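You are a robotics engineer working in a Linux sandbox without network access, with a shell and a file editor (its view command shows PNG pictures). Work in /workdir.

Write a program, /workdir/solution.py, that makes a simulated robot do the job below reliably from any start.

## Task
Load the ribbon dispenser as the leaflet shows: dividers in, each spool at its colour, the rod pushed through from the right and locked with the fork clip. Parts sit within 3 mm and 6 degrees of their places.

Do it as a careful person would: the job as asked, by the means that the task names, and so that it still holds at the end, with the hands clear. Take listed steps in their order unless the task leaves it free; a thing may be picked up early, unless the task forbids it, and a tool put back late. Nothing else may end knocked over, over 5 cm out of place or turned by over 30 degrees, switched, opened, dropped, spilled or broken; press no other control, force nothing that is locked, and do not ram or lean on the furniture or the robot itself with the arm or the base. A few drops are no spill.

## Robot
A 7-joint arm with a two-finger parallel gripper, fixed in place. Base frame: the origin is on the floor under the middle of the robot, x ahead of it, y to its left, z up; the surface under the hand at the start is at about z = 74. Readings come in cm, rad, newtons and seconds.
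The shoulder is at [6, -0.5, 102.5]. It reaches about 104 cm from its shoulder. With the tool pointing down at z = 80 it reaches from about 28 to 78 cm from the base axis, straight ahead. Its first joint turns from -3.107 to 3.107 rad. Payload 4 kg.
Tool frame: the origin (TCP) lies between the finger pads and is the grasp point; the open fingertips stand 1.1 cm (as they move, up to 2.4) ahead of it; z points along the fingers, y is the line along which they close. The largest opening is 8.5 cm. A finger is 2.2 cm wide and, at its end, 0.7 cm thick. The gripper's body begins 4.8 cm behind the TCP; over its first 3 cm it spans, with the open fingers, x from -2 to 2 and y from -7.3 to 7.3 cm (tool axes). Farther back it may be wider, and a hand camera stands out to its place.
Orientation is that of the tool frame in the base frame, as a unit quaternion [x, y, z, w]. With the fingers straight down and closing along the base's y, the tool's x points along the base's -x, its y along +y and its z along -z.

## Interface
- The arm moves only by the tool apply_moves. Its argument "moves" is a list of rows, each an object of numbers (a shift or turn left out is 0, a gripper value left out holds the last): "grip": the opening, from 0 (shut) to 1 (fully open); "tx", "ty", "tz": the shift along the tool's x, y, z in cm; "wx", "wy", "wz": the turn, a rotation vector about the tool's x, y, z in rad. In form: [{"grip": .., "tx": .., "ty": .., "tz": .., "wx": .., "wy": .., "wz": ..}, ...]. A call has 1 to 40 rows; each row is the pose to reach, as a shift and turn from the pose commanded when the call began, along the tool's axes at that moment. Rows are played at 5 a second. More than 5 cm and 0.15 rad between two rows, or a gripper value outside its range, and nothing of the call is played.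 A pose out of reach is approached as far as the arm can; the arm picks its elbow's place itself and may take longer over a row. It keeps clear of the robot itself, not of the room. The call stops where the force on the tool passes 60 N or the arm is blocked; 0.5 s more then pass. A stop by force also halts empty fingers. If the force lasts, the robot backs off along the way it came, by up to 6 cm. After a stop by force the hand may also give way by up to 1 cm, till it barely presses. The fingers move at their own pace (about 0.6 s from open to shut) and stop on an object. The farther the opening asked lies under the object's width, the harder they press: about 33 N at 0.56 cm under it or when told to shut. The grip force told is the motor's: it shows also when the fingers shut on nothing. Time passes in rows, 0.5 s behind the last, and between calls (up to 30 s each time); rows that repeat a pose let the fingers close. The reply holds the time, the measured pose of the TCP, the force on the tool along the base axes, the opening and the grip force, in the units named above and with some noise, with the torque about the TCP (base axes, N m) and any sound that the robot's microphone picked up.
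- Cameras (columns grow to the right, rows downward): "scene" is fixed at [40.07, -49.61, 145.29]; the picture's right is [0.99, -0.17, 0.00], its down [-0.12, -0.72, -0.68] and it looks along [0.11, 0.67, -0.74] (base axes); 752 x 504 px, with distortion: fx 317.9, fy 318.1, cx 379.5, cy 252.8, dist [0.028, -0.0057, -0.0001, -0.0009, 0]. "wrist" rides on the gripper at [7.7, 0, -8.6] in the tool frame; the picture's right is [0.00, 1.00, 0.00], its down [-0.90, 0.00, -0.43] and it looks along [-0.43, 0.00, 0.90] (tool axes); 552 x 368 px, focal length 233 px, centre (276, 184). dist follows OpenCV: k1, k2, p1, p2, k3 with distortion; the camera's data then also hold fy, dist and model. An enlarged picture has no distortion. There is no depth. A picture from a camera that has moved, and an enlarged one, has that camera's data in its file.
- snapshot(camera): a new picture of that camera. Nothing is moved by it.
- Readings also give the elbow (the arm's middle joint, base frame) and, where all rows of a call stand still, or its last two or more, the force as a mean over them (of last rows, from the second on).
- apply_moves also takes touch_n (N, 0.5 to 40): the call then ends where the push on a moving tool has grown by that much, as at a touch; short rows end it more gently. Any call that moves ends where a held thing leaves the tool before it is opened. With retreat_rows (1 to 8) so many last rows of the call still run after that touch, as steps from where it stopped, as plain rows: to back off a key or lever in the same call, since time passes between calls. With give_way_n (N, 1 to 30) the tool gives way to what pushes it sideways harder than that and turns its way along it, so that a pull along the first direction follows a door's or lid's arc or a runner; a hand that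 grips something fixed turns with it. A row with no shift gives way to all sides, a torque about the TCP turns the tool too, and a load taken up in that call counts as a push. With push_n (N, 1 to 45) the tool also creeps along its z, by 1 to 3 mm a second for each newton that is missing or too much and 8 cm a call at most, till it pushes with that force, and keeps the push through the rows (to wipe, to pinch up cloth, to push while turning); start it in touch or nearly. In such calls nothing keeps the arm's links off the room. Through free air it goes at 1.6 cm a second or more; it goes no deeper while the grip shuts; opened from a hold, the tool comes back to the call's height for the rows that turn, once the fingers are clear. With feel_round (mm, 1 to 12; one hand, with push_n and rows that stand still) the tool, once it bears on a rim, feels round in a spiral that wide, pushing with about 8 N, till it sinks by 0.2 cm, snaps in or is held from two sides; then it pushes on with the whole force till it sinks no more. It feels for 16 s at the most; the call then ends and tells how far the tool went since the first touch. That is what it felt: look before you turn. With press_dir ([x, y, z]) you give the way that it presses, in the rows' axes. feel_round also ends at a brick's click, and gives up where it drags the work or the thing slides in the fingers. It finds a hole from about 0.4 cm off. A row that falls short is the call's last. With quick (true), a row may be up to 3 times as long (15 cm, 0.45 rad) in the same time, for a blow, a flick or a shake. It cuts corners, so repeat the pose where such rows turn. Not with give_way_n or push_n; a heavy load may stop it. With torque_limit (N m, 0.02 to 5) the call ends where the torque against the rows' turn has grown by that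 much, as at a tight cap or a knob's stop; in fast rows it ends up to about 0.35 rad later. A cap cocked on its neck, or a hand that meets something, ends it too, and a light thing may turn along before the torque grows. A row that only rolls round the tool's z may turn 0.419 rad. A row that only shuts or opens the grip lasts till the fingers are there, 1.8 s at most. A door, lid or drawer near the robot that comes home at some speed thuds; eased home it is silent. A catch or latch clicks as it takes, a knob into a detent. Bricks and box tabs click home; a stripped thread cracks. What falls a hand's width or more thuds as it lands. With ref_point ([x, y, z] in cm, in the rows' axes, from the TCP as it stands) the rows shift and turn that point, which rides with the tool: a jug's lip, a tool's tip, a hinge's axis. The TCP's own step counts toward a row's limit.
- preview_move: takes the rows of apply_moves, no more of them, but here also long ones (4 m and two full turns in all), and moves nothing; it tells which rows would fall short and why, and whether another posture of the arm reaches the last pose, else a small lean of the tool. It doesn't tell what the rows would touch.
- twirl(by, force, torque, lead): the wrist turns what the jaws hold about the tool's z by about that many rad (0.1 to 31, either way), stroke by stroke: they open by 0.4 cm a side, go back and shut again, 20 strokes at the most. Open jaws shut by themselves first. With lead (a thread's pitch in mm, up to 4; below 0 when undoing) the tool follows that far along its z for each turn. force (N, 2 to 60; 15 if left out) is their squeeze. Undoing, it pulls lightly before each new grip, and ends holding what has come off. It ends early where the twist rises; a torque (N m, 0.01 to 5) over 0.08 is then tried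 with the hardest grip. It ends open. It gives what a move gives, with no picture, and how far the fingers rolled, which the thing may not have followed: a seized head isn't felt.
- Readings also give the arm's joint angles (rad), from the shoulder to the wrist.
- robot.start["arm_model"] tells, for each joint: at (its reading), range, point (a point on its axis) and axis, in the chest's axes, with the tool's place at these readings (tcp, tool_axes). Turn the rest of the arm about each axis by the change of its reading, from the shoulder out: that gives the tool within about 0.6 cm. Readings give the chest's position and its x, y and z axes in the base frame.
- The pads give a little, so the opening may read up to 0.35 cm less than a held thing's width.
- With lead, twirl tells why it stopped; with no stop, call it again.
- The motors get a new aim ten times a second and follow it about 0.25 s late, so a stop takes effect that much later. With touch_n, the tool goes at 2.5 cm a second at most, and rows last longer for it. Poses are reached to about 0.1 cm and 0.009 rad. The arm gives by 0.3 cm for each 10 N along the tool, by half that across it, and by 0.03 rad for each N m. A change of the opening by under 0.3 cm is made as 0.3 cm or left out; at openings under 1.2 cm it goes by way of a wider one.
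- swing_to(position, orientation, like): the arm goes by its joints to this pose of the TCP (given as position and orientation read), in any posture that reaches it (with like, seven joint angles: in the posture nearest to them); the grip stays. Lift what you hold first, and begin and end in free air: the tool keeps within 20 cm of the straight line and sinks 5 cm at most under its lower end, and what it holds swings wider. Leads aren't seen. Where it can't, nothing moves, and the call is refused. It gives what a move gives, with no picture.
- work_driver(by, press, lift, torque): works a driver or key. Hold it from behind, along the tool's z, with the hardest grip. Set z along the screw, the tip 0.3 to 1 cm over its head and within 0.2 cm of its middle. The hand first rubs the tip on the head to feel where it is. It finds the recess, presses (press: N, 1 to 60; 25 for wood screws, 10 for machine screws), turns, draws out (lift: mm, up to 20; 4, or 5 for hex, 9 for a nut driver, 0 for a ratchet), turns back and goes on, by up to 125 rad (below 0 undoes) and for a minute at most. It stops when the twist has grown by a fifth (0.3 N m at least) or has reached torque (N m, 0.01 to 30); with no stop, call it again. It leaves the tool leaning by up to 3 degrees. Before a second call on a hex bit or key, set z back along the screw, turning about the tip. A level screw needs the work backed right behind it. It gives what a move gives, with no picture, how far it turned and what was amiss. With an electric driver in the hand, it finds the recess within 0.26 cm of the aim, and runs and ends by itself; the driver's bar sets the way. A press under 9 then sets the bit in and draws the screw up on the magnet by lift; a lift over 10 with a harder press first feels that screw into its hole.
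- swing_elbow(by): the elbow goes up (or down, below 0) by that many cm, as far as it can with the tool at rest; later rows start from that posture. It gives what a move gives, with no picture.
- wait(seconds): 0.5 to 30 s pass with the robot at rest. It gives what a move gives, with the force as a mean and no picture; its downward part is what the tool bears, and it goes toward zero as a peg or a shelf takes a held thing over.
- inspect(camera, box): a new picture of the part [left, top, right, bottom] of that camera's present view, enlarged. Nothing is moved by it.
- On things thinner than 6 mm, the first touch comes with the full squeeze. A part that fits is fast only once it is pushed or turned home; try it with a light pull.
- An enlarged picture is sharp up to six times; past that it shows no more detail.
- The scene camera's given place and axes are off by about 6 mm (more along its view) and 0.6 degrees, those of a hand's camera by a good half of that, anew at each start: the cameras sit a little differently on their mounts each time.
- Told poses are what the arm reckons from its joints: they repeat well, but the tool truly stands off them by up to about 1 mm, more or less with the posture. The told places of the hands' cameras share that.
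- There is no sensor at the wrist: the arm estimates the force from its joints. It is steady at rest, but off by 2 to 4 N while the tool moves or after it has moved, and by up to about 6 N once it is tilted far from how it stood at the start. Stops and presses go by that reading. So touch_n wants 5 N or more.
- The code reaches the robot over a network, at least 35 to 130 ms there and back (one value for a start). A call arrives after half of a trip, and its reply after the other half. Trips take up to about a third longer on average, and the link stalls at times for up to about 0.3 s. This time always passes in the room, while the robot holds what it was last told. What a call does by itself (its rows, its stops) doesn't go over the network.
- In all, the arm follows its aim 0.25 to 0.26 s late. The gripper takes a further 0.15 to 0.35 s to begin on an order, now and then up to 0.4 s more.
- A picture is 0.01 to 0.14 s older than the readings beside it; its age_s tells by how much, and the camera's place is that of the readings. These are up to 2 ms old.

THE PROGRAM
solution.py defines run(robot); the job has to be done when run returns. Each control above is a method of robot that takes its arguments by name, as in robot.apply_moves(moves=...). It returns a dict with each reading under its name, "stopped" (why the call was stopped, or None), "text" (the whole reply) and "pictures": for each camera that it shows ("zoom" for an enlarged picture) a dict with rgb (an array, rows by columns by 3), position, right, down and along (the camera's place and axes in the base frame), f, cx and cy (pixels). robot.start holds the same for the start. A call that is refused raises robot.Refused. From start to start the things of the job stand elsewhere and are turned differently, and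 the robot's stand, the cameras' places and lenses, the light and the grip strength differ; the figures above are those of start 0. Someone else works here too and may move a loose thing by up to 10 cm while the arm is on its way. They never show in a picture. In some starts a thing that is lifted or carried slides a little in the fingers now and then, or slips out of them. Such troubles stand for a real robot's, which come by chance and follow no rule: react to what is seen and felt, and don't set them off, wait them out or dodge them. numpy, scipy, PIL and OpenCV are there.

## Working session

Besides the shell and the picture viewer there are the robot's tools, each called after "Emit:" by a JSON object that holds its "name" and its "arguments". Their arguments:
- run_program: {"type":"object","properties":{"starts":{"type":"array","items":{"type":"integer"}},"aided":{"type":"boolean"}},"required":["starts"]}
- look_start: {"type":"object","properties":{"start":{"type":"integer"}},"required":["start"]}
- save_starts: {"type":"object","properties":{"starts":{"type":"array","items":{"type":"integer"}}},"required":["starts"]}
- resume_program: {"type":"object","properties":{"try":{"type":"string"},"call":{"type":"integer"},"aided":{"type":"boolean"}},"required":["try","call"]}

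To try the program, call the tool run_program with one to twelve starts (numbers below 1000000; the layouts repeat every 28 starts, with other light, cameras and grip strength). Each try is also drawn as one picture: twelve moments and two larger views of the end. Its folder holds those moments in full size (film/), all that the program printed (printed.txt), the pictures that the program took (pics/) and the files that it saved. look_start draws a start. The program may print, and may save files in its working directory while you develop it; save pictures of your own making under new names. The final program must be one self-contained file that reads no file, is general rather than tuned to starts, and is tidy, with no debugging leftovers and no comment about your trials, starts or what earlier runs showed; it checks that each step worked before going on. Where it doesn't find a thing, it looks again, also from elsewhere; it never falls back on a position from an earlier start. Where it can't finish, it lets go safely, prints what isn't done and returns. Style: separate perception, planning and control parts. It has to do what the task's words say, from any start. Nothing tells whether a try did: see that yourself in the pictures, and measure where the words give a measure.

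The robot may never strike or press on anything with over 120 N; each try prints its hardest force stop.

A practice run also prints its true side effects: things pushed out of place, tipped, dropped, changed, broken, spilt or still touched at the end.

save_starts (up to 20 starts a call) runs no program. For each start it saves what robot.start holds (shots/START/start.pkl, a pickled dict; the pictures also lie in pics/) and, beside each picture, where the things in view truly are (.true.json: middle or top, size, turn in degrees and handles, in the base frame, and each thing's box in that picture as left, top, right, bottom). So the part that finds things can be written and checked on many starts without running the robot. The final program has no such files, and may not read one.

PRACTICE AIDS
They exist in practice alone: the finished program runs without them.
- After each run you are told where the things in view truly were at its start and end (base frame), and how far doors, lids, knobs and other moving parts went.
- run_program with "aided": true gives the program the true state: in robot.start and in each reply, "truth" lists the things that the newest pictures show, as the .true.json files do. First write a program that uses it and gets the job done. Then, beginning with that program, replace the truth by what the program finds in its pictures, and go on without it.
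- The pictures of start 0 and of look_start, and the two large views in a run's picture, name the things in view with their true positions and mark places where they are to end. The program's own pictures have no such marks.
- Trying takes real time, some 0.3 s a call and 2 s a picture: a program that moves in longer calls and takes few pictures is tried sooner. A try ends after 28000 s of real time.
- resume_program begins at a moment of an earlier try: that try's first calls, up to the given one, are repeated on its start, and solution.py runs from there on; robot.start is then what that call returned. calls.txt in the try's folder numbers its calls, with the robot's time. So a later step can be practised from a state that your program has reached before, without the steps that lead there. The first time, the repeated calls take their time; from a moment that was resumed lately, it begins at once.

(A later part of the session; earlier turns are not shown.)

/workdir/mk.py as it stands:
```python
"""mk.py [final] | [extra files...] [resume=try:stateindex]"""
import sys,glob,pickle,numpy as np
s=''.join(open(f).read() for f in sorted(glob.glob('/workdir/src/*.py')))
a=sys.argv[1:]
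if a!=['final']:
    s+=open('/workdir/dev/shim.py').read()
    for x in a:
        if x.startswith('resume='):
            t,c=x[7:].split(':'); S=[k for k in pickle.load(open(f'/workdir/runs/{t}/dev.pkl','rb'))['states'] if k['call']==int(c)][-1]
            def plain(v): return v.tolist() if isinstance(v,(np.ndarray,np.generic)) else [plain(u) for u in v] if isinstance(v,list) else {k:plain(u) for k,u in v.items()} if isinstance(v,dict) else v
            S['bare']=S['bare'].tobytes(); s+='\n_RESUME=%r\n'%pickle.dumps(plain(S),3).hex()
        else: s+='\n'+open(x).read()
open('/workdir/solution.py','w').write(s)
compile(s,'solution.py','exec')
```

Emit:
{"name": "run_program", "arguments": {"starts": [504,505,506,507,508,509,510,511,512,513,514,515], "aided": false}}

```text
start 504: the program ran to its end; ended at 513 s after 321 calls; force stops 0; side effects: none; picture: runs/039_start504/film.png
truly, at the start (base frame, cm): white ribbon dispenser middle [65.8, -8.4, 76.9], turned -86.0 degrees; red ribbon spool middle [51.3, 0.6, 77.1], turned 164.0 degrees; yellow ribbon spool middle [55.7, 16.2, 77.1], turned 164.0 degrees; green ribbon spool middle [49.9, -4.6, 77.1], turned 164.0 degrees; blue ribbon spool middle [54.3, 11.0, 77.1], turned 164.0 degrees; pink ribbon spool middle [52.8, 5.8, 77.1], turned 164.0 degrees; black divider middle [78.2, -1.5, 77.3], turned -92.0 degrees; black divider middle [78.0, -6.0, 77.3], turned -92.0 degrees; black divider middle [77.9, -10.5, 77.3], turned -92.0 degrees; black divider middle [77.8, -15.0, 77.3], turned -92.0 degrees; orange fork clip middle [64.7, 13.1, 74.5], turned -145.0 degrees; spindle rod middle [45.3, -20.0, 76.5], turned -32.0 degrees; rod rest middle [46.0, -19.1, 75.4], turned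 -122.0 degrees; white shelf bar middle [54.8, -53.8, 74.8], turned -90.0 degrees
truly, at the end (base frame, cm): white ribbon dispenser middle [65.8, -8.4, 76.9], turned -86.0 degrees; red ribbon spool middle [65.6, -2.9, 78.0], turned -177.0 degrees; yellow ribbon spool middle [65.7, -5.8, 78.0], turned -176.0 degrees; green ribbon spool middle [65.8, -8.6, 78.0], turned -176.0 degrees; blue ribbon spool middle [66.1, -11.5, 78.0], turned -177.0 degrees; pink ribbon spool middle [66.2, -14.2, 78.0], turned 3.0 degrees; black divider middle [65.8, -7.2, 78.2], turned -87.0 degrees; black divider middle [65.9, -10.0, 78.2], turned -86.0 degrees; black divider middle [66.1, -12.9, 78.2], turned -86.0 degrees; black divider middle [65.6, -4.3, 78.2], turned -86.0 degrees; orange fork clip middle [65.4, -0.7, 78.7], turned 93.0 degrees; spindle rod middle [65.8, -8.9, 78.0], turned 3.0 degrees; divider rest middle [78.0, -6.0, 74.9], turned -92.0 degrees; leaflet middle [93.2, -7.0, 87.3], turned -90.0 degrees; spool rest middle [52.8, 5.8, 74.6], turned -106.0 degrees; rod rest middle [46.0, -19.1, 75.4], turned -122.0 degrees
Looking again: the clip is not where it should be.
The dispenser is loaded and locked.

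start 505: the program ran to its end; ended at 530 s after 312 calls; force stops 0; side effects: none; picture: runs/039_start505/film.png
truly, at the start (base frame, cm): white ribbon dispenser middle [61.6, -5.9, 76.9], turned -94.0 degrees; red ribbon spool middle [46.4, 1.4, 77.1], turned -169.0 degrees; yellow ribbon spool middle [43.2, 17.3, 77.1], turned -169.0 degrees; green ribbon spool middle [47.4, -3.9, 77.1], turned -169.0 degrees; blue ribbon spool middle [44.3, 12.0, 77.1], turned -169.0 degrees; pink ribbon spool middle [45.3, 6.7, 77.1], turned -169.0 degrees; black divider middle [73.6, 2.5, 77.3], turned -90.0 degrees; black divider middle [73.6, -2.0, 77.3], turned -90.0 degrees; black divider middle [73.6, -6.5, 77.3], turned -90.0 degrees; black divider middle [73.6, -11.0, 77.3], turned -90.0 degrees; orange fork clip middle [67.7, 13.4, 74.5], turned 175.0 degrees; spindle rod middle [44.5, -21.1, 76.5], turned -10.0 degrees; spool rest middle [45.3, 6.7, 74.6], turned -79.0 degrees; divider rest middle [73.6, -2.0, 74.9], turned -90.0 degrees; rod rest middle [44.7, -20.1, 75.4], turned -100.0 degrees; leaflet middle [88.2, -7.0, 87.3], turned -90.0 degrees
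truly, at the end (base frame, cm): white ribbon dispenser middle [61.6, -5.9, 76.9], turned -94.0 degrees; red ribbon spool middle [62.0, -0.5, 78.0], turned -4.0 degrees; yellow ribbon spool middle [61.8, -3.3, 78.0], turned -6.0 degrees; green ribbon spool middle [61.6, -6.0, 78.0], turned -4.0 degrees; blue ribbon spool middle [61.4, -8.9, 78.0], turned 176.0 degrees; pink ribbon spool middle [61.2, -11.9, 78.0], turned 176.0 degrees; black divider middle [61.8, -4.7, 78.2], turned -94.0 degrees; black divider middle [62.0, -1.9, 78.2], turned -94.0 degrees; black divider middle [61.6, -7.6, 78.2], turned -94.0 degrees; black divider middle [61.4, -10.5, 78.2], turned -94.0 degrees; orange fork clip middle [62.2, 1.8, 78.7], turned 86.0 degrees; spindle rod middle [61.6, -6.4, 78.0], turned -4.0 degrees; spool rest middle [45.3, 6.7, 74.6], turned -79.0 degrees; divider rest middle [73.6, -2.0, 74.9], turned -90.0 degrees; rod rest middle [44.7, -20.1, 75.4], turned -100.0 degrees; leaflet middle [88.2, -7.0, 87.3], turned -90.0 degrees
Looking again: the part slipped out of the fingers.
The dispenser is loaded and locked.

start 506: the program ran to its end; ended at 523 s after 299 calls; force stops 0; side effects: none; picture: runs/039_start506/film.png
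truly, at the start (base frame, cm): white ribbon dispenser middle [66.2, -7.5, 76.9], turned -80.0 degrees; red ribbon spool middle [53.2, 0.4, 77.1], turned -168.0 degrees; yellow ribbon spool middle [49.8, 16.2, 77.1], turned -168.0 degrees; green ribbon spool middle [54.3, -4.9, 77.1], turned -168.0 degrees; blue ribbon spool middle [51.0, 10.9, 77.1], turned -168.0 degrees; pink ribbon spool middle [52.1, 5.6, 77.1], turned -168.0 degrees; black divider middle [78.1, 2.1, 77.3], turned -91.0 degrees; black divider middle [78.0, -2.4, 77.3], turned -91.0 degrees; black divider middle [77.9, -6.9, 77.3], turned -91.0 degrees; black divider middle [77.8, -11.4, 77.3], turned -91.0 degrees; orange fork clip middle [69.7, 13.4, 74.5], turned 0.0 degrees; spindle rod middle [61.4, -32.5, 76.5], turned -37.0 degrees; spool rest middle [52.1, 5.6, 74.6], turned -78.0 degrees; divider rest middle [78.0, -2.4, 74.9], turned -91.0 degrees; leaflet middle [93.2, -7.0, 87.3], turned -90.0 degrees
truly, at the end (base frame, cm): white ribbon dispenser middle [66.1, -7.4, 76.9], turned -81.0 degrees; red ribbon spool middle [65.4, -2.0, 78.0], turned -171.0 degrees; yellow ribbon spool middle [65.7, -4.8, 78.0], turned -171.0 degrees; green ribbon spool middle [66.2, -7.7, 78.0], turned -171.0 degrees; blue ribbon spool middle [66.6, -10.5, 78.0], turned -171.0 degrees; pink ribbon spool middle [67.1, -13.3, 78.0], turned -170.0 degrees; black divider middle [65.5, -3.4, 78.2], turned -81.0 degrees; black divider middle [66.3, -9.1, 78.2], turned -81.0 degrees; black divider middle [65.9, -6.3, 78.2], turned -81.0 degrees; black divider middle [66.8, -11.9, 78.2], turned -81.0 degrees; orange fork clip middle [64.9, 0.3, 78.7], turned 99.0 degrees; spindle rod middle [66.2, -7.9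, 78.0], turned 9.0 degrees; spool rest middle [52.1, 5.6, 74.6], turned -78.0 degrees; divider rest middle [78.0, -2.4, 74.9], turned -91.0 degrees; rod rest middle [62.1, -31.6, 75.4], turned -127.0 degrees; leaflet middle [93.2, -7.0, 87.3], turned -90.0 degrees
The dispenser is loaded and locked.

start 507: the program ran to its end; ended at 474 s after 277 calls; force stops 0; side effects: none; picture: runs/039_start507/film.png
truly, at the start (base frame, cm): white ribbon dispenser middle [59.9, -4.9, 76.9], turned -86.0 degrees; red ribbon spool middle [42.1, -4.4, 77.1], turned 157.0 degrees; yellow ribbon spool middle [48.4, 10.6, 77.1], turned 157.0 degrees; green ribbon spool middle [40.1, -9.4, 77.1], turned 157.0 degrees; blue ribbon spool middle [46.3, 5.6, 77.1], turned 157.0 degrees; pink ribbon spool middle [44.2, 0.6, 77.1], turned 157.0 degrees; black divider middle [73.5, 0.7, 77.3], turned -90.0 degrees; black divider middle [73.5, -3.8, 77.3], turned -90.0 degrees; black divider middle [73.5, -8.3, 77.3], turned -90.0 degrees; black divider middle [73.6, -12.8, 77.3], turned -90.0 degrees; orange fork clip middle [67.4, 17.8, 74.5], turned 167.0 degrees; spindle rod middle [61.0, -32.5, 76.5], turned -15.0 degrees; spool rest middle [44.2, 0.6, 74.6], turned -113.0 degrees; pink sweet roll middle [49.8, 57.0, 77.8], turned -90.0 degrees; blue sweet roll middle [40.8, 57.0, 77.8], turned -90.0 degrees; green sweet roll middle [49.8, 63.0, 77.8], turned -90.0 degrees
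truly, at the end (base frame, cm): white ribbon dispenser middle [59.9, -4.8, 76.9], turned -86.0 degrees; red ribbon spool middle [59.6, 0.6, 78.0], turned 3.0 degrees; yellow ribbon spool middle [59.8, -2.3, 78.0], turned -176.0 degrees; green ribbon spool middle [60.0, -5.1, 78.0], turned -176.0 degrees; blue ribbon spool middle [60.1, -7.9, 78.0], turned 4.0 degrees; pink ribbon spool middle [60.3, -10.8, 78.0], turned -176.0 degrees; black divider middle [59.7, -0.8, 78.2], turned -86.0 degrees; black divider middle [60.2, -9.4, 78.2], turned -87.0 degrees; black divider middle [60.0, -6.5, 78.2], turned -86.0 degrees; black divider middle [59.9, -3.6, 78.2], turned -86.0 degrees; orange fork clip middle [59.3, 2.9, 78.7], turned 94.0 degrees; spindle rod middle [59.9, -5.3, 78.0], turned -176.0 degrees; divider rest middle [73.5, -3.8, 74.9], turned -90.0 degrees; leaflet middle [88.2, -9.3, 87.3], turned -90.0 degrees; spool rest middle [44.2, 0.6, 74.6], turned -113.0 degrees; rod rest middle [61.3, -31.4, 75.4], turned -105.0 degrees
The dispenser is loaded and locked.

start 508: the program ran to its end; ended at 463 s after 277 calls; force stops 0; side effects: none; picture: runs/039_start508/film.png
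truly, at the start (base frame, cm): white ribbon dispenser middle [59.8, -17.5, 76.9], turned -93.0 degrees; red ribbon spool middle [50.2, -4.2, 77.1], turned -177.0 degrees; yellow ribbon spool middle [49.3, 11.9, 77.1], turned -177.0 degrees; green ribbon spool middle [50.5, -9.6, 77.1], turned -177.0 degrees; blue ribbon spool middle [49.6, 6.5, 77.1], turned -177.0 degrees; pink ribbon spool middle [49.9, 1.2, 77.1], turned -177.0 degrees; black divider middle [73.6, -7.5, 77.3], turned -90.0 degrees; black divider middle [73.6, -12.0, 77.3], turned -90.0 degrees; black divider middle [73.6, -16.5, 77.3], turned -90.0 degrees; black divider middle [73.6, -21.0, 77.3], turned -90.0 degrees; orange fork clip middle [65.5, -0.8, 74.5], turned 115.0 degrees; spindle rod middle [48.0, -29.5, 76.5], turned -11.0 degrees; rod rest middle [48.2, -28.4, 75.4], turned -101.0 degrees; white shelf bar middle [49.8, -63.8, 74.8], turned -90.0 degrees
truly, at the end (base frame, cm): white ribbon dispenser middle [59.8, -17.5, 76.9], turned -93.0 degrees; red ribbon spool middle [59.9, -12.0, 78.0], turned 178.0 degrees; yellow ribbon spool middle [59.8, -14.8, 78.0], turned -3.0 degrees; green ribbon spool middle [59.7, -17.6, 78.0], turned 177.0 degrees; blue ribbon spool middle [59.7, -20.5, 78.0], turned 177.0 degrees; pink ribbon spool middle [59.6, -23.5, 78.0], turned -3.0 degrees; black divider middle [59.9, -16.3, 78.2], turned -93.0 degrees; black divider middle [59.6, -22.1, 78.2], turned -93.0 degrees; black divider middle [59.8, -19.2, 78.2], turned -93.0 degrees; black divider middle [60.0, -13.5, 78.2], turned -93.0 degrees; orange fork clip middle [60.1, -9.8, 78.7], turned 87.0 degrees; spindle rod middle [59.8, -18.0, 78.0], turned -3.0 degrees; divider rest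 middle [73.6, -12.0, 74.9], turned -90.0 degrees; leaflet middle [88.2, -17.0, 87.3], turned -90.0 degrees; spool rest middle [49.9, 1.2, 74.6], turned -87.0 degrees; rod rest middle [48.2, -28.4, 75.4], turned -101.0 degrees
The dispenser is loaded and locked.

start 509: the program ran to its end; ended at 490 s after 295 calls; force stops 0; side effects: none; picture: runs/039_start509/film.png
truly, at the start (base frame, cm): white ribbon dispenser middle [61.6, -8.4, 76.9], turned -89.0 degrees; red ribbon spool middle [49.4, 4.8, 77.1], turned -164.0 degrees; yellow ribbon spool middle [44.9, 20.3, 77.1], turned -164.0 degrees; green ribbon spool middle [50.9, -0.4, 77.1], turned -164.0 degrees; blue ribbon spool middle [46.4, 15.1, 77.1], turned -164.0 degrees; pink ribbon spool middle [47.9, 10.0, 77.1], turned -164.0 degrees; black divider middle [72.9, 6.7, 77.3], turned -88.0 degrees; black divider middle [73.0, 2.2, 77.3], turned -88.0 degrees; black divider middle [73.1, -2.3, 77.3], turned -88.0 degrees; black divider middle [73.3, -6.8, 77.3], turned -88.0 degrees; orange fork clip middle [68.6, 13.9, 74.8], turned -35.0 degrees; spindle rod middle [46.9, -17.0, 76.5], turned 38.0 degrees; rod rest middle [46.3, -16.1, 75.4], turned -52.0 degrees; white shelf bar middle [49.8, -53.8, 74.8], turned -90.0 degrees; white shelf bar middle [57.3, -53.8, 74.8], turned -90.0 degrees
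truly, at the end (base frame, cm): white ribbon dispenser middle [61.5, -8.3, 76.9], turned -90.0 degrees; red ribbon spool middle [61.5, -2.8, 78.0], turned -179.0 degrees; yellow ribbon spool middle [61.6, -5.7, 78.0], turned -180.0 degrees; green ribbon spool middle [61.6, -8.4, 78.0], turned 0.0 degrees; blue ribbon spool middle [61.6, -11.5, 78.0], turned -179.0 degrees; pink ribbon spool middle [61.6, -14.1, 78.0], turned -179.0 degrees; black divider middle [61.5, -4.3, 78.2], turned -90.0 degrees; black divider middle [61.6, -12.8, 78.2], turned -89.0 degrees; black divider middle [61.6, -10.0, 78.2], turned -90.0 degrees; black divider middle [61.6, -7.1, 78.2], turned -90.0 degrees; orange fork clip middle [61.5, -0.7, 78.7], turned -90.0 degrees; spindle rod middle [61.6, -8.8, 78.0], turned 0.0 degrees; spool rest middle [47.9, 10.0, 74.6], turned -74.0 degrees; divider rest middle [73.0, 2.2, 74.9], turned -88.0 degrees; rod rest middle [46.3, -16.1, 75.4], turned -52.0 degrees; leaflet middle [88.8, -5.9, 87.3], turned -91.0 degrees
The dispenser is loaded and locked.

start 510: the program ran to its end; ended at 470 s after 277 calls; force stops 0; side effects: none; picture: runs/039_start510/film.png
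truly, at the start (base frame, cm): white ribbon dispenser middle [62.6, 1.5, 76.9], turned -95.0 degrees; red ribbon spool middle [47.7, 8.5, 77.1], turned -172.0 degrees; yellow ribbon spool middle [45.3, 24.6, 77.1], turned -172.0 degrees; green ribbon spool middle [48.4, 3.2, 77.1], turned -172.0 degrees; blue ribbon spool middle [46.1, 19.2, 77.1], turned -172.0 degrees; pink ribbon spool middle [46.9, 13.9, 77.1], turned -172.0 degrees; black divider middle [73.6, 12.5, 77.3], turned -90.0 degrees; black divider middle [73.6, 8.0, 77.3], turned -90.0 degrees; black divider middle [73.6, 3.5, 77.3], turned -90.0 degrees; black divider middle [73.6, -1.0, 77.3], turned -90.0 degrees; orange fork clip middle [56.7, 19.2, 74.5], turned -87.0 degrees; spindle rod middle [50.2, -20.2, 76.5], turned 22.0 degrees; rod rest middle [49.8, -19.2, 75.4], turned -68.0 degrees; white shelf bar middle [49.8, -43.8, 74.8], turned -90.0 degrees; white shelf bar middle [57.3, -43.8, 74.8], turned -90.0 degrees; white shelf bar middle [64.8, -43.8, 74.8], turned -90.0 degrees
truly, at the end (base frame, cm): white ribbon dispenser middle [62.6, 1.5, 76.9], turned -96.0 degrees; red ribbon spool middle [63.1, 7.0, 78.0], turned -6.0 degrees; yellow ribbon spool middle [62.9, 4.1, 78.0], turned -6.0 degrees; green ribbon spool middle [62.6, 1.3, 78.0], turned 175.0 degrees; blue ribbon spool middle [62.3, -1.6, 78.0], turned 174.0 degrees; pink ribbon spool middle [62.0, -4.4, 78.0], turned 175.0 degrees; black divider middle [62.7, 2.7, 78.2], turned -96.0 degrees; black divider middle [63.0, 5.5, 78.2], turned -96.0 degrees; black divider middle [62.4, -0.2, 78.2], turned -95.0 degrees; black divider middle [62.1, -3.0, 78.2], turned -96.0 degrees; orange fork clip middle [63.3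, 9.3, 78.7], turned 85.0 degrees; spindle rod middle [62.6, 1.0, 78.0], turned -5.0 degrees; divider rest middle [73.6, 8.0, 74.9], turned -90.0 degrees; leaflet middle [88.2, 3.0, 87.3], turned -90.0 degrees; spool rest middle [46.9, 13.9, 74.6], turned -82.0 degrees; rod rest middle [49.8, -19.2, 75.4], turned -68.0 degrees
The dispenser is loaded and locked.

start 511: the program ran to its end; ended at 574 s after 341 calls; force stops 0; side effects: none; picture: runs/039_start511/film.png
truly, at the start (base frame, cm): white ribbon dispenser middle [66.8, -1.9, 76.9], turned -97.0 degrees; red ribbon spool middle [52.0, 4.5, 77.1], turned 179.0 degrees; yellow ribbon spool middle [52.4, 20.7, 77.1], turned 179.0 degrees; green ribbon spool middle [51.9, -0.9, 77.1], turned 179.0 degrees; blue ribbon spool middle [52.2, 15.3, 77.1], turned 179.0 degrees; pink ribbon spool middle [52.1, 9.9, 77.1], turned 179.0 degrees; black divider middle [78.6, 7.5, 77.3], turned -90.0 degrees; black divider middle [78.6, 3.0, 77.3], turned -90.0 degrees; black divider middle [78.6, -1.5, 77.3], turned -90.0 degrees; black divider middle [78.6, -6.0, 77.3], turned -90.0 degrees; orange fork clip middle [65.3, 15.3, 74.5], turned -24.0 degrees; spindle rod middle [49.1, -15.5, 76.5], turned 7.0 degrees; rod rest middle [49.1, -14.4, 75.4], turned -83.0 degrees; white shelf bar middle [54.8, -48.8, 74.8], turned -90.0 degrees; white shelf bar middle [62.3, -48.8, 74.8], turned -90.0 degrees
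truly, at the end (base frame, cm): white ribbon dispenser middle [63.4, -11.3, 76.9], turned -98.0 degrees; red ribbon spool middle [64.2, -5.9, 78.0], turned 172.0 degrees; yellow ribbon spool middle [63.7, -8.7, 78.0], turned -9.0 degrees; green ribbon spool middle [63.4, -11.6, 78.0], turned -9.0 degrees; blue ribbon spool middle [63.0, -14.3, 78.0], turned 172.0 degrees; pink ribbon spool middle [62.6, -17.1, 78.0], turned 172.0 degrees; black divider middle [63.2, -12.9, 78.2], turned -98.0 degrees; black divider middle [64.0, -7.3, 78.2], turned -98.0 degrees; black divider middle [63.6, -10.1, 78.2], turned -98.0 degrees; black divider middle [62.8, -15.7, 78.2], turned -98.0 degrees; orange fork clip middle [64.5, -3.6, 78.7], turned 82.0 degrees; spindle rod middle [63.4, -11.8, 78.0], turned -8.0 degrees; rod rest middle [49.0, -14.4, 75.4], turned -84.0 degrees; spool rest middle [52.1, 9.9, 74.6], turned -91.0 degrees; divider rest middle [78.6, 3.0, 74.9], turned -90.0 degrees; leaflet middle [93.7, -0.6, 87.3], turned -91.0 degrees
Looking again: the dispenser is not where it was.
The dispenser is loaded and locked.

start 512: the program ran to its end; ended at 497 s after 295 calls; force stops 0; side effects: none; picture: runs/039_start512/film.png
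truly, at the start (base frame, cm): white ribbon dispenser middle [66.5, 2.3, 76.9], turned -97.0 degrees; red ribbon spool middle [44.7, 6.8, 77.1], turned 148.0 degrees; yellow ribbon spool middle [53.4, 20.5, 77.1], turned 148.0 degrees; green ribbon spool middle [41.8, 2.2, 77.1], turned 148.0 degrees; blue ribbon spool middle [50.5, 15.9, 77.1], turned 148.0 degrees; pink ribbon spool middle [47.6, 11.3, 77.1], turned 148.0 degrees; black divider middle [78.3, 8.6, 77.3], turned -86.0 degrees; black divider middle [78.6, 4.1, 77.3], turned -86.0 degrees; black divider middle [78.9, -0.4, 77.3], turned -86.0 degrees; black divider middle [79.2, -4.9, 77.3], turned -86.0 degrees; orange fork clip middle [62.6, 19.1, 74.5], turned -85.0 degrees; spindle rod middle [48.9, -12.9, 76.5], turned -30.0 degrees; rod rest middle [49.5, -11.9, 75.4], turned -120.0 degrees; spool rest middle [47.6, 11.3, 74.6], turned -122.0 degrees
truly, at the end (base frame, cm): white ribbon dispenser middle [66.5, 2.3, 76.9], turned -97.0 degrees; red ribbon spool middle [67.3, 7.7, 78.0], turned -7.0 degrees; yellow ribbon spool middle [66.9, 4.9, 78.0], turned -7.0 degrees; green ribbon spool middle [66.6, 2.1, 78.0], turned 173.0 degrees; blue ribbon spool middle [66.2, -0.7, 78.0], turned -7.0 degrees; pink ribbon spool middle [65.9, -3.5, 78.0], turned -7.0 degrees; black divider middle [66.3, 0.6, 78.2], turned -97.0 degrees; black divider middle [67.1, 6.3, 78.2], turned -97.0 degrees; black divider middle [66.7, 3.5, 78.2], turned -97.0 degrees; black divider middle [66.0, -2.2, 78.2], turned -97.0 degrees; orange fork clip middle [67.6, 10.0, 78.7], turned 83.0 degrees; spindle rod middle [66.5, 1.8, 78.0], turned -7.0 degrees; divider rest middle [78.6, 4.1, 74.9], turned -86.0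 degrees; leaflet middle [94.1, -4.9, 87.3], turned -90.0 degrees; spool rest middle [47.6, 11.3, 74.6], turned -122.0 degrees; rod rest middle [49.5, -11.9, 75.4], turned -119.0 degrees
The dispenser is loaded and locked.

start 513: the program ran to its end; ended at 560 s after 325 calls; force stops 0; side effects: none; picture: runs/039_start513/film.png
truly, at the start (base frame, cm): white ribbon dispenser middle [61.4, -7.3, 76.9], turned -78.0 degrees; red ribbon spool middle [47.7, 0.1, 77.1], turned -163.0 degrees; yellow ribbon spool middle [43.1, 15.6, 77.1], turned -163.0 degrees; green ribbon spool middle [49.2, -5.1, 77.1], turned -163.0 degrees; blue ribbon spool middle [44.6, 10.4, 77.1], turned -163.0 degrees; pink ribbon spool middle [46.1, 5.2, 77.1], turned -163.0 degrees; black divider middle [73.6, 2.5, 77.3], turned -90.0 degrees; black divider middle [73.6, -2.0, 77.3], turned -90.0 degrees; black divider middle [73.6, -6.5, 77.3], turned -90.0 degrees; black divider middle [73.6, -11.0, 77.3], turned -90.0 degrees; orange fork clip middle [67.3, 17.6, 74.5], turned -89.0 degrees; spindle rod middle [53.3, -30.5, 76.5], turned -27.0 degrees; spool rest middle [46.1, 5.2, 74.6], turned -73.0 degrees
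truly, at the end (base frame, cm): white ribbon dispenser middle [61.4, -7.2, 76.9], turned -78.0 degrees; red ribbon spool middle [60.2, -1.8, 78.0], turned -168.0 degrees; yellow ribbon spool middle [60.8, -4.5, 78.0], turned -168.0 degrees; green ribbon spool middle [61.5, -7.3, 78.0], turned 12.0 degrees; blue ribbon spool middle [61.9, -10.1, 78.0], turned -168.0 degrees; pink ribbon spool middle [62.6, -13.0, 78.0], turned -168.0 degrees; black divider middle [61.8, -8.8, 78.2], turned -78.0 degrees; black divider middle [62.4, -11.6, 78.2], turned -78.0 degrees; black divider middle [61.1, -6.0, 78.2], turned -78.0 degrees; black divider middle [60.5, -3.3, 78.2], turned -78.0 degrees; orange fork clip middle [59.7, 0.4, 78.7], turned 102.0 degrees; spindle rod middle [61.5, -7.7, 78.0], turned 12.0 degrees; spool rest middle [46.1, 5.2, 74.6], turned -73.0 degrees; divider rest middle [73.6, -2.0, 74.9], turned -90.0 degrees; rod rest middle [53.8, -29.5, 75.4], turned -118.0 degrees; leaflet middle [88.2, -7.0, 87.3], turned -90.0 degrees
Looking again: the part slipped out of the fingers.
The dispenser is loaded and locked.

start 514: the program ran to its end; ended at 547 s after 328 calls; force stops 0; side effects: none; picture: runs/039_start514/film.png
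truly, at the start (base frame, cm): white ribbon dispenser middle [60.9, -8.4, 76.9], turned -91.0 degrees; red ribbon spool middle [48.4, -4.8, 77.1], turned 175.0 degrees; yellow ribbon spool middle [49.9, 11.3, 77.1], turned 175.0 degrees; green ribbon spool middle [47.9, -10.2, 77.1], turned 175.0 degrees; blue ribbon spool middle [49.4, 5.9, 77.1], turned 175.0 degrees; pink ribbon spool middle [48.9, 0.5, 77.1], turned 175.0 degrees; black divider middle [71.7, -4.9, 77.3], turned -92.0 degrees; black divider middle [71.5, -9.4, 77.3], turned -92.0 degrees; black divider middle [71.3, -13.9, 77.3], turned -92.0 degrees; black divider middle [71.1, -18.4, 77.3], turned -92.0 degrees; orange fork clip middle [65.2, 14.9, 74.5], turned -8.0 degrees; spindle rod middle [44.5, -24.7, 76.5], turned 26.0 degrees; spool rest middle [48.9, 0.5, 74.6], turned -95.0 degrees
truly, at the end (base frame, cm): white ribbon dispenser middle [60.9, -8.4, 76.9], turned -92.0 degrees; red ribbon spool middle [61.0, -3.0, 78.0], turned -1.0 degrees; yellow ribbon spool middle [61.0, -5.8, 78.0], turned 179.0 degrees; green ribbon spool middle [60.9, -8.7, 78.0], turned 179.0 degrees; blue ribbon spool middle [60.8, -11.5, 78.0], turned -2.0 degrees; pink ribbon spool middle [60.8, -14.3, 78.0], turned 179.0 degrees; black divider middle [60.9, -10.1, 78.2], turned -92.0 degrees; black divider middle [60.8, -13.0, 78.2], turned -92.0 degrees; black divider middle [61.0, -4.4, 78.2], turned -91.0 degrees; black divider middle [61.0, -7.3, 78.2], turned -92.0 degrees; orange fork clip middle [61.1, -0.6, 78.7], turned 88.0 degrees; spindle rod middle [60.9, -8.9, 78.0], turned -1.0 degrees; spool rest middle [48.9, 0.5, 74.6], turned -95.0 degrees; divider rest middle [71.5, -9.4, 74.9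], turned -92.0 degrees; rod rest middle [44.0, -23.7, 75.4], turned -64.0 degrees; leaflet middle [88.7, -6.6, 87.3], turned -89.0 degrees
Looking again: the clip is not where it should be.
The dispenser is loaded and locked.

start 515: the program ran to its end; ended at 486 s after 295 calls; force stops 0; side effects: none; picture: runs/039_start515/film.png
truly, at the start (base frame, cm): white ribbon dispenser middle [60.5, -10.2, 76.9], turned -88.0 degrees; red ribbon spool middle [42.8, -17.5, 77.1], turned 180.0 degrees; yellow ribbon spool middle [42.9, -1.3, 77.1], turned 180.0 degrees; green ribbon spool middle [42.8, -22.9, 77.1], turned 180.0 degrees; blue ribbon spool middle [42.9, -6.7, 77.1], turned 180.0 degrees; pink ribbon spool middle [42.8, -12.1, 77.1], turned 180.0 degrees; black divider middle [73.6, -2.5, 77.3], turned -90.0 degrees; black divider middle [73.6, -7.0, 77.3], turned -90.0 degrees; black divider middle [73.6, -11.5, 77.3], turned -90.0 degrees; black divider middle [73.6, -16.0, 77.3], turned -90.0 degrees; orange fork clip middle [62.0, 6.5, 74.5], turned -112.0 degrees; spindle rod middle [56.5, -34.8, 76.5], turned -28.0 degrees; spool rest middle [42.8, -12.1, 74.6], turned -90.0 degrees; divider rest middle [73.6, -7.0, 74.9], turned -90.0 degrees; rod rest middle [57.1, -33.8, 75.4], turned -118.0 degrees
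truly, at the end (base frame, cm): white ribbon dispenser middle [60.5, -10.2, 76.9], turned -88.0 degrees; red ribbon spool middle [60.4, -4.7, 78.0], turned -178.0 degrees; yellow ribbon spool middle [60.5, -7.6, 78.0], turned 2.0 degrees; green ribbon spool middle [60.5, -10.4, 78.0], turned 2.0 degrees; blue ribbon spool middle [60.6, -13.5, 78.0], turned 2.0 degrees; pink ribbon spool middle [60.7, -16.2, 78.0], turned 3.0 degrees; black divider middle [60.6, -11.9, 78.2], turned -88.0 degrees; black divider middle [60.3, -6.2, 78.2], turned -88.0 degrees; black divider middle [60.5, -9.0, 78.2], turned -88.0 degrees; black divider middle [60.6, -14.8, 78.2], turned -88.0 degrees; orange fork clip middle [60.2, -2.6, 78.7], turned -88.0 degrees; spindle rod middle [60.5, -10.7, 78.0], turned 2.0 degrees; spool rest middle [42.8, -12.1, 74.6], turned -90.0 degrees; divider rest middle [73.6, -6.9, 74.9], turned -90.0 degrees; leaflet middle [88.2, -12.0, 87.3], turned -90.0 degrees; rod rest middle [57.0, -33.8, 75.4], turned -118.0 degrees
The dispenser is loaded and locked.
```

```bash
cd /workdir && for s in 504 514 511 505 513; do echo == $s; ls runs/039_start$s; done; tail -60 runs/039_start504/calls.txt | cut -c1-170
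```

```text
== 504
calls.txt
film
film.png
pics
printed.txt
solution.py
== 514
calls.txt
film
film.png
pics
printed.txt
solution.py
== 511
calls.txt
film
film.png
pics
printed.txt
solution.py
== 505
calls.txt
film
film.png
pics
printed.txt
solution.py
== 513
calls.txt
film
film.png
pics
printed.txt
solution.py
262 424.2 s apply_moves
263 426.1 s apply_moves
264 426.2 s inspect
265 431.2 s apply_moves
266 432.4 s apply_moves
267 432.5 s snapshot
268 432.6 s inspect
269 434.1 s apply_moves
270 435.9 s apply_moves
271 438.7 s apply_moves
272 441.5 s apply_moves
273 442.7 s apply_moves
274 444.0 s apply_moves
275 445.2 s apply_moves
276 445.3 s inspect
277 446.9 s apply_moves
278 451.4 s apply_moves
279 451.4 s snapshot
280 454.2 s apply_moves
281 454.2 s snapshot
282 463.9 s apply_moves
283 464.0 s inspect
284 465.6 s apply_moves
285 465.6 s inspect
286 467.9 s apply_moves
287 467.9 s inspect
288 469.7 s apply_moves
289 469.7 s inspect
290 471.9 s apply_moves
291 472.0 s inspect
292 473.5 s apply_moves
293 473.6 s inspect
294 476.6 s apply_moves
295 476.7 s inspect
296 478.2 s apply_moves
297 478.3 s inspect
298 480.8 s apply_moves
299 480.8 s inspect
300 482.4 s apply_moves
301 482.4 s inspect
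302 487.8 s apply_moves
303 487.9 s inspect
304 490.7 s apply_moves
305 492.3 s apply_moves
306 494.3 s apply_moves
307 494.3 s inspect
308 495.6 s apply_moves
309 496.8 s apply_moves
310 496.8 s inspect
311 496.9 s inspect
312 498.5 s apply_moves
313 500.3 s apply_moves
314 503.1 s apply_moves
315 506.9 s apply_moves
316 508.0 s apply_moves
317 509.4 s apply_moves
318 510.5 s apply_moves
319 510.6 s inspect
320 512.2 s apply_moves
321 513.3 s apply_moves
```

View /workdir/runs/039_start504/film.png

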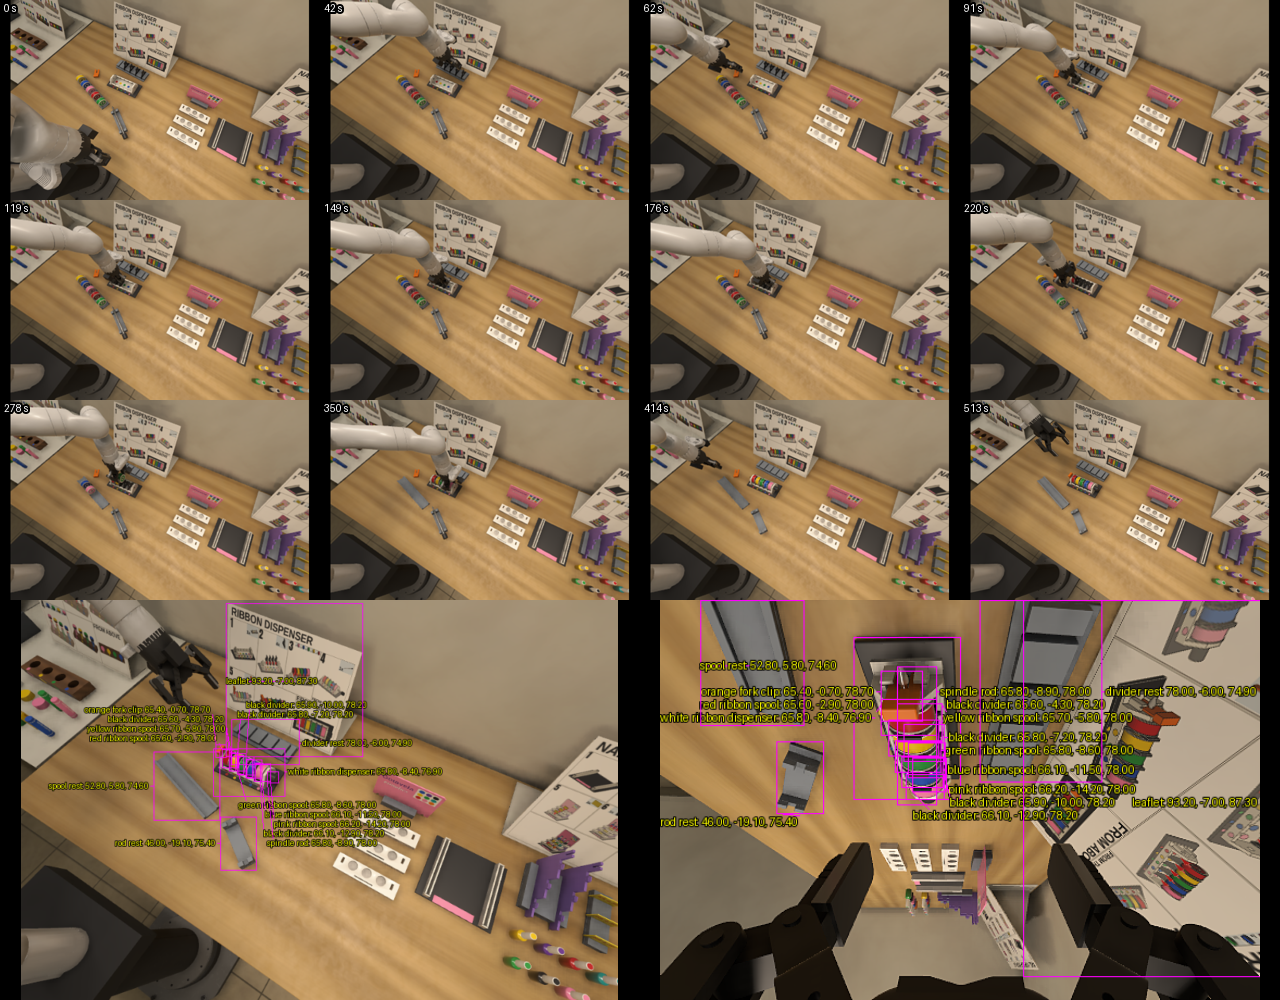

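```bash
cd /workdir && ls runs/039_start504/pics | grep png | tail -32 | tr '\n' ' '; echo; ls runs/039_start514/pics | grep png | tail -32 | tr '\n' ' '; echo; tail -75 runs/039_start514/calls.txt | tr '\n' ';'
```

```text
264_zoom.png 266_zoom.png 270_zoom.png 274_zoom.png 277_zoom.png 278_zoom.png 287_zoom.png 289_zoom.png 291_zoom.png 294_zoom.png 297_zoom.png 301_zoom.png 304_wrist.png 305_zoom.png 314_zoom.png 317_wrist.png 319_wrist.png 322_zoom.png 324_zoom.png 326_zoom.png 328_zoom.png 330_zoom.png 332_zoom.png 334_zoom.png 336_zoom.png 338_zoom.png 340_zoom.png 342_zoom.png 347_zoom.png 350_zoom.png 351_zoom.png 359_zoom.png 
272_zoom.png 275_zoom.png 276_zoom.png 285_zoom.png 288_zoom.png 290_zoom.png 292_zoom.png 295_zoom.png 299_wrist.png 301_wrist.png 304_zoom.png 306_zoom.png 308_zoom.png 310_zoom.png 313_zoom.png 315_zoom.png 317_zoom.png 319_zoom.png 321_zoom.png 323_zoom.png 325_zoom.png 327_zoom.png 331_zoom.png 335_zoom.png 343_zoom.png 345_zoom.png 347_zoom.png 350_zoom.png 354_zoom.png 357_wrist.png 358_zoom.png 367_zoom.png 
254 414.8 s inspect;255 416.3 s apply_moves;256 416.4 s inspect;257 424.0 s apply_moves;258 426.2 s apply_moves;259 426.3 s inspect;260 427.9 s apply_moves;261 429.2 s apply_moves;262 431.4 s apply_moves;263 431.5 s snapshot;264 434.4 s apply_moves;265 434.4 s snapshot;266 449.7 s apply_moves;267 449.8 s inspect;268 451.3 s apply_moves;269 451.4 s inspect;270 453.8 s apply_moves;271 453.8 s inspect;272 455.5 s apply_moves;273 455.6 s inspect;274 457.8 s apply_moves;275 457.9 s inspect;276 459.4 s apply_moves;277 459.5 s inspect;278 462.4 s apply_moves;279 462.5 s inspect;280 464.0 s apply_moves;281 464.1 s inspect;282 466.7 s apply_moves;283 466.7 s inspect;284 468.4 s apply_moves;285 468.5 s inspect;286 470.9 s apply_moves;287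 471.0 s inspect;288 472.6 s apply_moves;289 472.6 s inspect;290 482.3 s apply_moves;291 484.6 s apply_moves;292 484.7 s inspect;293 487.6 s apply_moves;294 489.5 s apply_moves;295 491.4 s apply_moves;296 491.5 s inspect;297 499.6 s apply_moves;298 502.9 s apply_moves;299 504.8 s apply_moves;300 505.8 s apply_moves;301 507.8 s apply_moves;302 509.0 s apply_moves;303 509.0 s inspect;304 510.8 s apply_moves;305 510.9 s inspect;306 512.4 s apply_moves;307 512.5 s inspect;308 515.3 s apply_moves;309 517.5 s apply_moves;310 517.6 s inspect;311 520.6 s apply_moves;312 522.4 s apply_moves;313 524.4 s apply_moves;314 524.4 s inspect;315 529.5 s apply_moves;316 530.7 s apply_moves;317 530.8 s snapshot;318 530.8 s inspect;319 532.4 s apply_moves;320 534.2 s apply_moves;321 536.8 s apply_moves;322 540.8 s apply_moves;323 542.0 s apply_moves;324 543.3 s apply_moves;325 544.5 s apply_moves;326 544.5 s inspect;327 546.1 s apply_moves;328 547.2 s apply_moves;
```

```bash
cd /workdir && python3 - <<'E'
import cv2,numpy as np
a=['runs/039_start504/pics/%s.png'%n for n in ('304_wrist','305_zoom','314_zoom','342_zoom','347_zoom','359_zoom')]
b=['runs/039_start514/pics/%s.png'%n for n in ('290_zoom','292_zoom','295_zoom','325_zoom','327_zoom','367_zoom')]
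ims=[cv2.resize(cv2.imread(f),(480,320)) for f in a+b]
for im,f in zip(ims,a+b): cv2.putText(im,f[10:].replace('/pics/',' '),(5,18),0,0.55,(0,255,255),2)
cv2.imwrite('pics/m1.png',np.vstack([np.hstack(ims[i:i+3]) for i in range(0,12,3)]))
E
```

```text
(no output)
```

View /workdir/pics/m1.png

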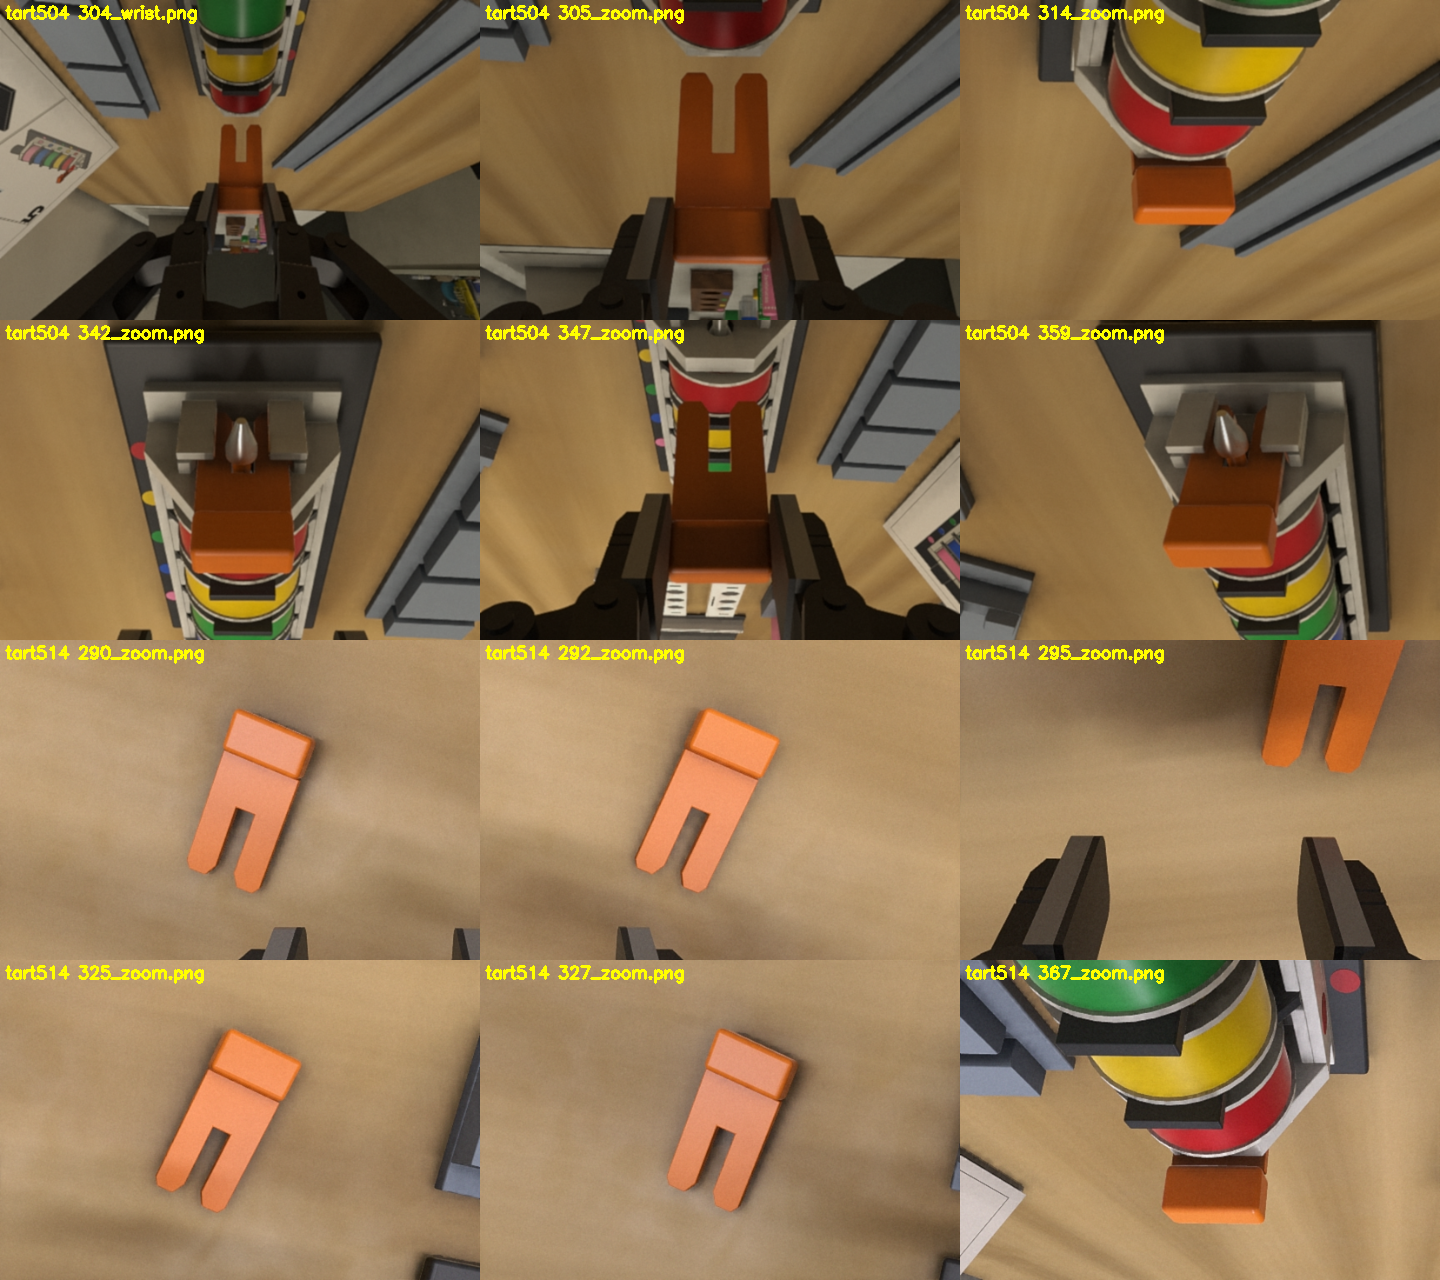

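```bash
cd /workdir && python3 mk.py && cat dev/off.py | head -60
```

```text
"""offline helpers"""
import glob,json,sys,time,pickle,os
sys.path.insert(0,'/workdir')
exec(''.join(open(f).read() for f in sorted(glob.glob('/workdir/src/*.py'))))
from PIL import Image
np.set_printoptions(precision=2,suppress=True,linewidth=160)
def load(png,width=8.5,gains=None,mount=CAMERA_MOUNT,tool=None):
    j=json.load(open(png[:-4]+'.json')); rgb=np.array(Image.open(png).convert('RGB'))
    cam=pose(Rotation.from_matrix(np.c_[j['right'],j['down'],j['along']]).as_matrix(),j['position'])
    if gains is None: gains=wood_gains(rgb)
    v=View((rgb*gains/255).astype(np.float32),j['f'],(j['cx']-.5,j['cy']-.5),cam@inv(CAMERA_MOUNT) if tool is None else tool,width,mount); v.gains=gains
    return v
def overlay(view,items,scale=1,hiders=()):
    im=cv2.resize(np.clip(view.image*255,0,255).astype(np.uint8),None,fx=scale,fy=scale,interpolation=cv2.INTER_CUBIC)
    cols=[(0,255,0),(255,0,255),(0,255,255),(255,255,0),(255,0,0)]
    for k,(s,T) in enumerate(items):
        t=Trace(view,s,T,[h for h in list(hiders)+list(items) if h[1] is not T],2000)
        for p in (t.pixels+.5)*scale-.5: cv2.circle(im,(int(p[0]*8),int(p[1]*8)),7,cols[k%5],-1,cv2.LINE_AA,3)
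    return im
def sheet(ims,cols,out='/workdir/pics/m1.png'):
    h=max(i.shape[0] for i in ims); w=max(i.shape[1] for i in ims); rows=(len(ims)+cols-1)//cols
    S=np.zeros((rows*h,cols*w,3),np.uint8)
    for k,i in enumerate(ims): S[k//cols*h:k//cols*h+i.shape[0],k%cols*w:k%cols*w+i.shape[1]]=i
    Image.fromarray(S).save(out)
def show6(T): d=difference(T); return np.r_[d[:3],np.degrees(d[3:])]
def tone_picture(v):
    pal=dict(wood=(120,90,40),white=(255,255,255),grey=(110,130,150),black=(0,0,0),red=(255,0,0),orange=(255,140,0),yellow=(255,255,0),green=(0,200,0),blue=(0,0,255),pink=(255,130,220))
    L=np.stack([v.tone(t)*(1.05 if t=='black' else 1) for t in pal]+[np.full(v.image.shape[:2],0.4)]); return np.array(list(pal.values())+[(0,255,255)],np.uint8)[L.argmax(0)]
SH=dict(dispenser=DISPENSER,divider=DIVIDER,rod=ROD,clip=CLIP,rack=RACK,spool_rest=SPOOL_REST,rod_rest=ROD_REST,**SPOOLS)
class Run:
    def __init__(s,name):
        s.dir=glob.glob(f'/workdir/runs/{name}*')[0]; s.d=pickle.load(open(s.dir+'/dev.pkl','rb'))
        s.files=[f for f in sorted(glob.glob(s.dir+'/pics/*.png'),key=lambda f:int(os.path.basename(f).split('_')[0])) if not os.path.basename(f).startswith('000_')]
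        s.files=s.files[-len(s.d['views']):] if len(s.files)>len(s.d['views']) else s.files
    def view(s,k,mount=None):
        m=s.d['views'][k]; return load(s.files[k],m['width'],m['gains'],m['mount'] if mount is None else mount,m['tool'])
    def fit(s,n):
        f=dict(s.d['fits'][n]); f['shape']=SH[f['shape']]; f['hiders']=[(SH[a],T) for a,T in f['hiders'] if a in SH]; f['vs']=[s.view(k) for k in f['views']]; return f
    def show(s,n,scale=1,both=False):
        f=s.fit(n); return [overlay(v,[(f['shape'],f['pose'])]+([(f['shape'],f['T'])] if both else []),scale,f['hiders']) for v in f['vs']]
    def refit(s,n,slack=None):
        f=s.fit(n); return fit_shape(f['shape'],f['T'],f['vs'],f['slack'] if slack is None else slack,f['hiders'],f['frame'])
def scene_of(S):
    sc=Scene()
    for t,p in zip(sc.fixtures+[sc.leaflet]+sc.parts,S['poses']): t.pose=p
    if S['leaf'] is not None: sc.leaflet.shape=Shape([Solid(S['leaf'][:4],S['leaf'][4:],'print')],step=2.0)
    sc.bay_colours=S['colours']; sc.bare_spots=S['bare'].astype(float)
    if S['in_hand'] is not None: sc.in_hand=sc.parts[S['in_hand']]
    return sc
def state(R,call): return [s for s in R.d['states'] if s['call']==call][-1]
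```

Emit:
{"name": "run_program", "arguments": {"starts": [504], "aided": false}}

```text
start 504: the program ran to its end; ended at 440 s after 277 calls; force stops 0; side effects: none; picture: runs/040_start504/film.png
truly, at the start (base frame, cm): white ribbon dispenser middle [65.8, -8.4, 76.9], turned -86.0 degrees; red ribbon spool middle [51.3, 0.6, 77.1], turned 164.0 degrees; yellow ribbon spool middle [55.7, 16.2, 77.1], turned 164.0 degrees; green ribbon spool middle [49.9, -4.6, 77.1], turned 164.0 degrees; blue ribbon spool middle [54.3, 11.0, 77.1], turned 164.0 degrees; pink ribbon spool middle [52.8, 5.8, 77.1], turned 164.0 degrees; black divider middle [78.2, -1.5, 77.3], turned -92.0 degrees; black divider middle [78.0, -6.0, 77.3], turned -92.0 degrees; black divider middle [77.9, -10.5, 77.3], turned -92.0 degrees; black divider middle [77.8, -15.0, 77.3], turned -92.0 degrees; orange fork clip middle [64.7, 13.1, 74.5], turned -145.0 degrees; spindle rod middle [45.3, -20.0, 76.5], turned -32.0 degrees; rod rest middle [46.0, -19.1, 75.4], turned -122.0 degrees; white shelf bar middle [54.8, -53.8, 74.8], turned -90.0 degrees
truly, at the end (base frame, cm): white ribbon dispenser middle [65.8, -8.4, 76.9], turned -87.0 degrees; red ribbon spool middle [65.5, -2.9, 78.0], turned 3.0 degrees; yellow ribbon spool middle [65.7, -5.7, 78.0], turned -176.0 degrees; green ribbon spool middle [65.9, -8.5, 78.0], turned -176.0 degrees; blue ribbon spool middle [66.1, -11.5, 78.0], turned -177.0 degrees; pink ribbon spool middle [66.2, -14.1, 78.0], turned 3.0 degrees; black divider middle [65.6, -4.4, 78.2], turned -87.0 degrees; black divider middle [65.8, -7.2, 78.2], turned -87.0 degrees; black divider middle [66.1, -12.8, 78.2],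 turned -87.0 degrees; black divider middle [65.9, -10.0, 78.2], turned -87.0 degrees; orange fork clip middle [65.4, -0.6, 78.7], turned 93.0 degrees; spindle rod middle [65.8, -8.8, 78.0], turned 3.0 degrees; divider rest middle [78.0, -6.0, 74.9], turned -92.0 degrees; leaflet middle [93.2, -7.0, 87.3], turned -90.0 degrees; spool rest middle [52.8, 5.8, 74.6], turned -106.0 degrees; rod rest middle [46.0, -19.1, 75.4], turned -122.0 degrees
The dispenser is loaded and locked.
```

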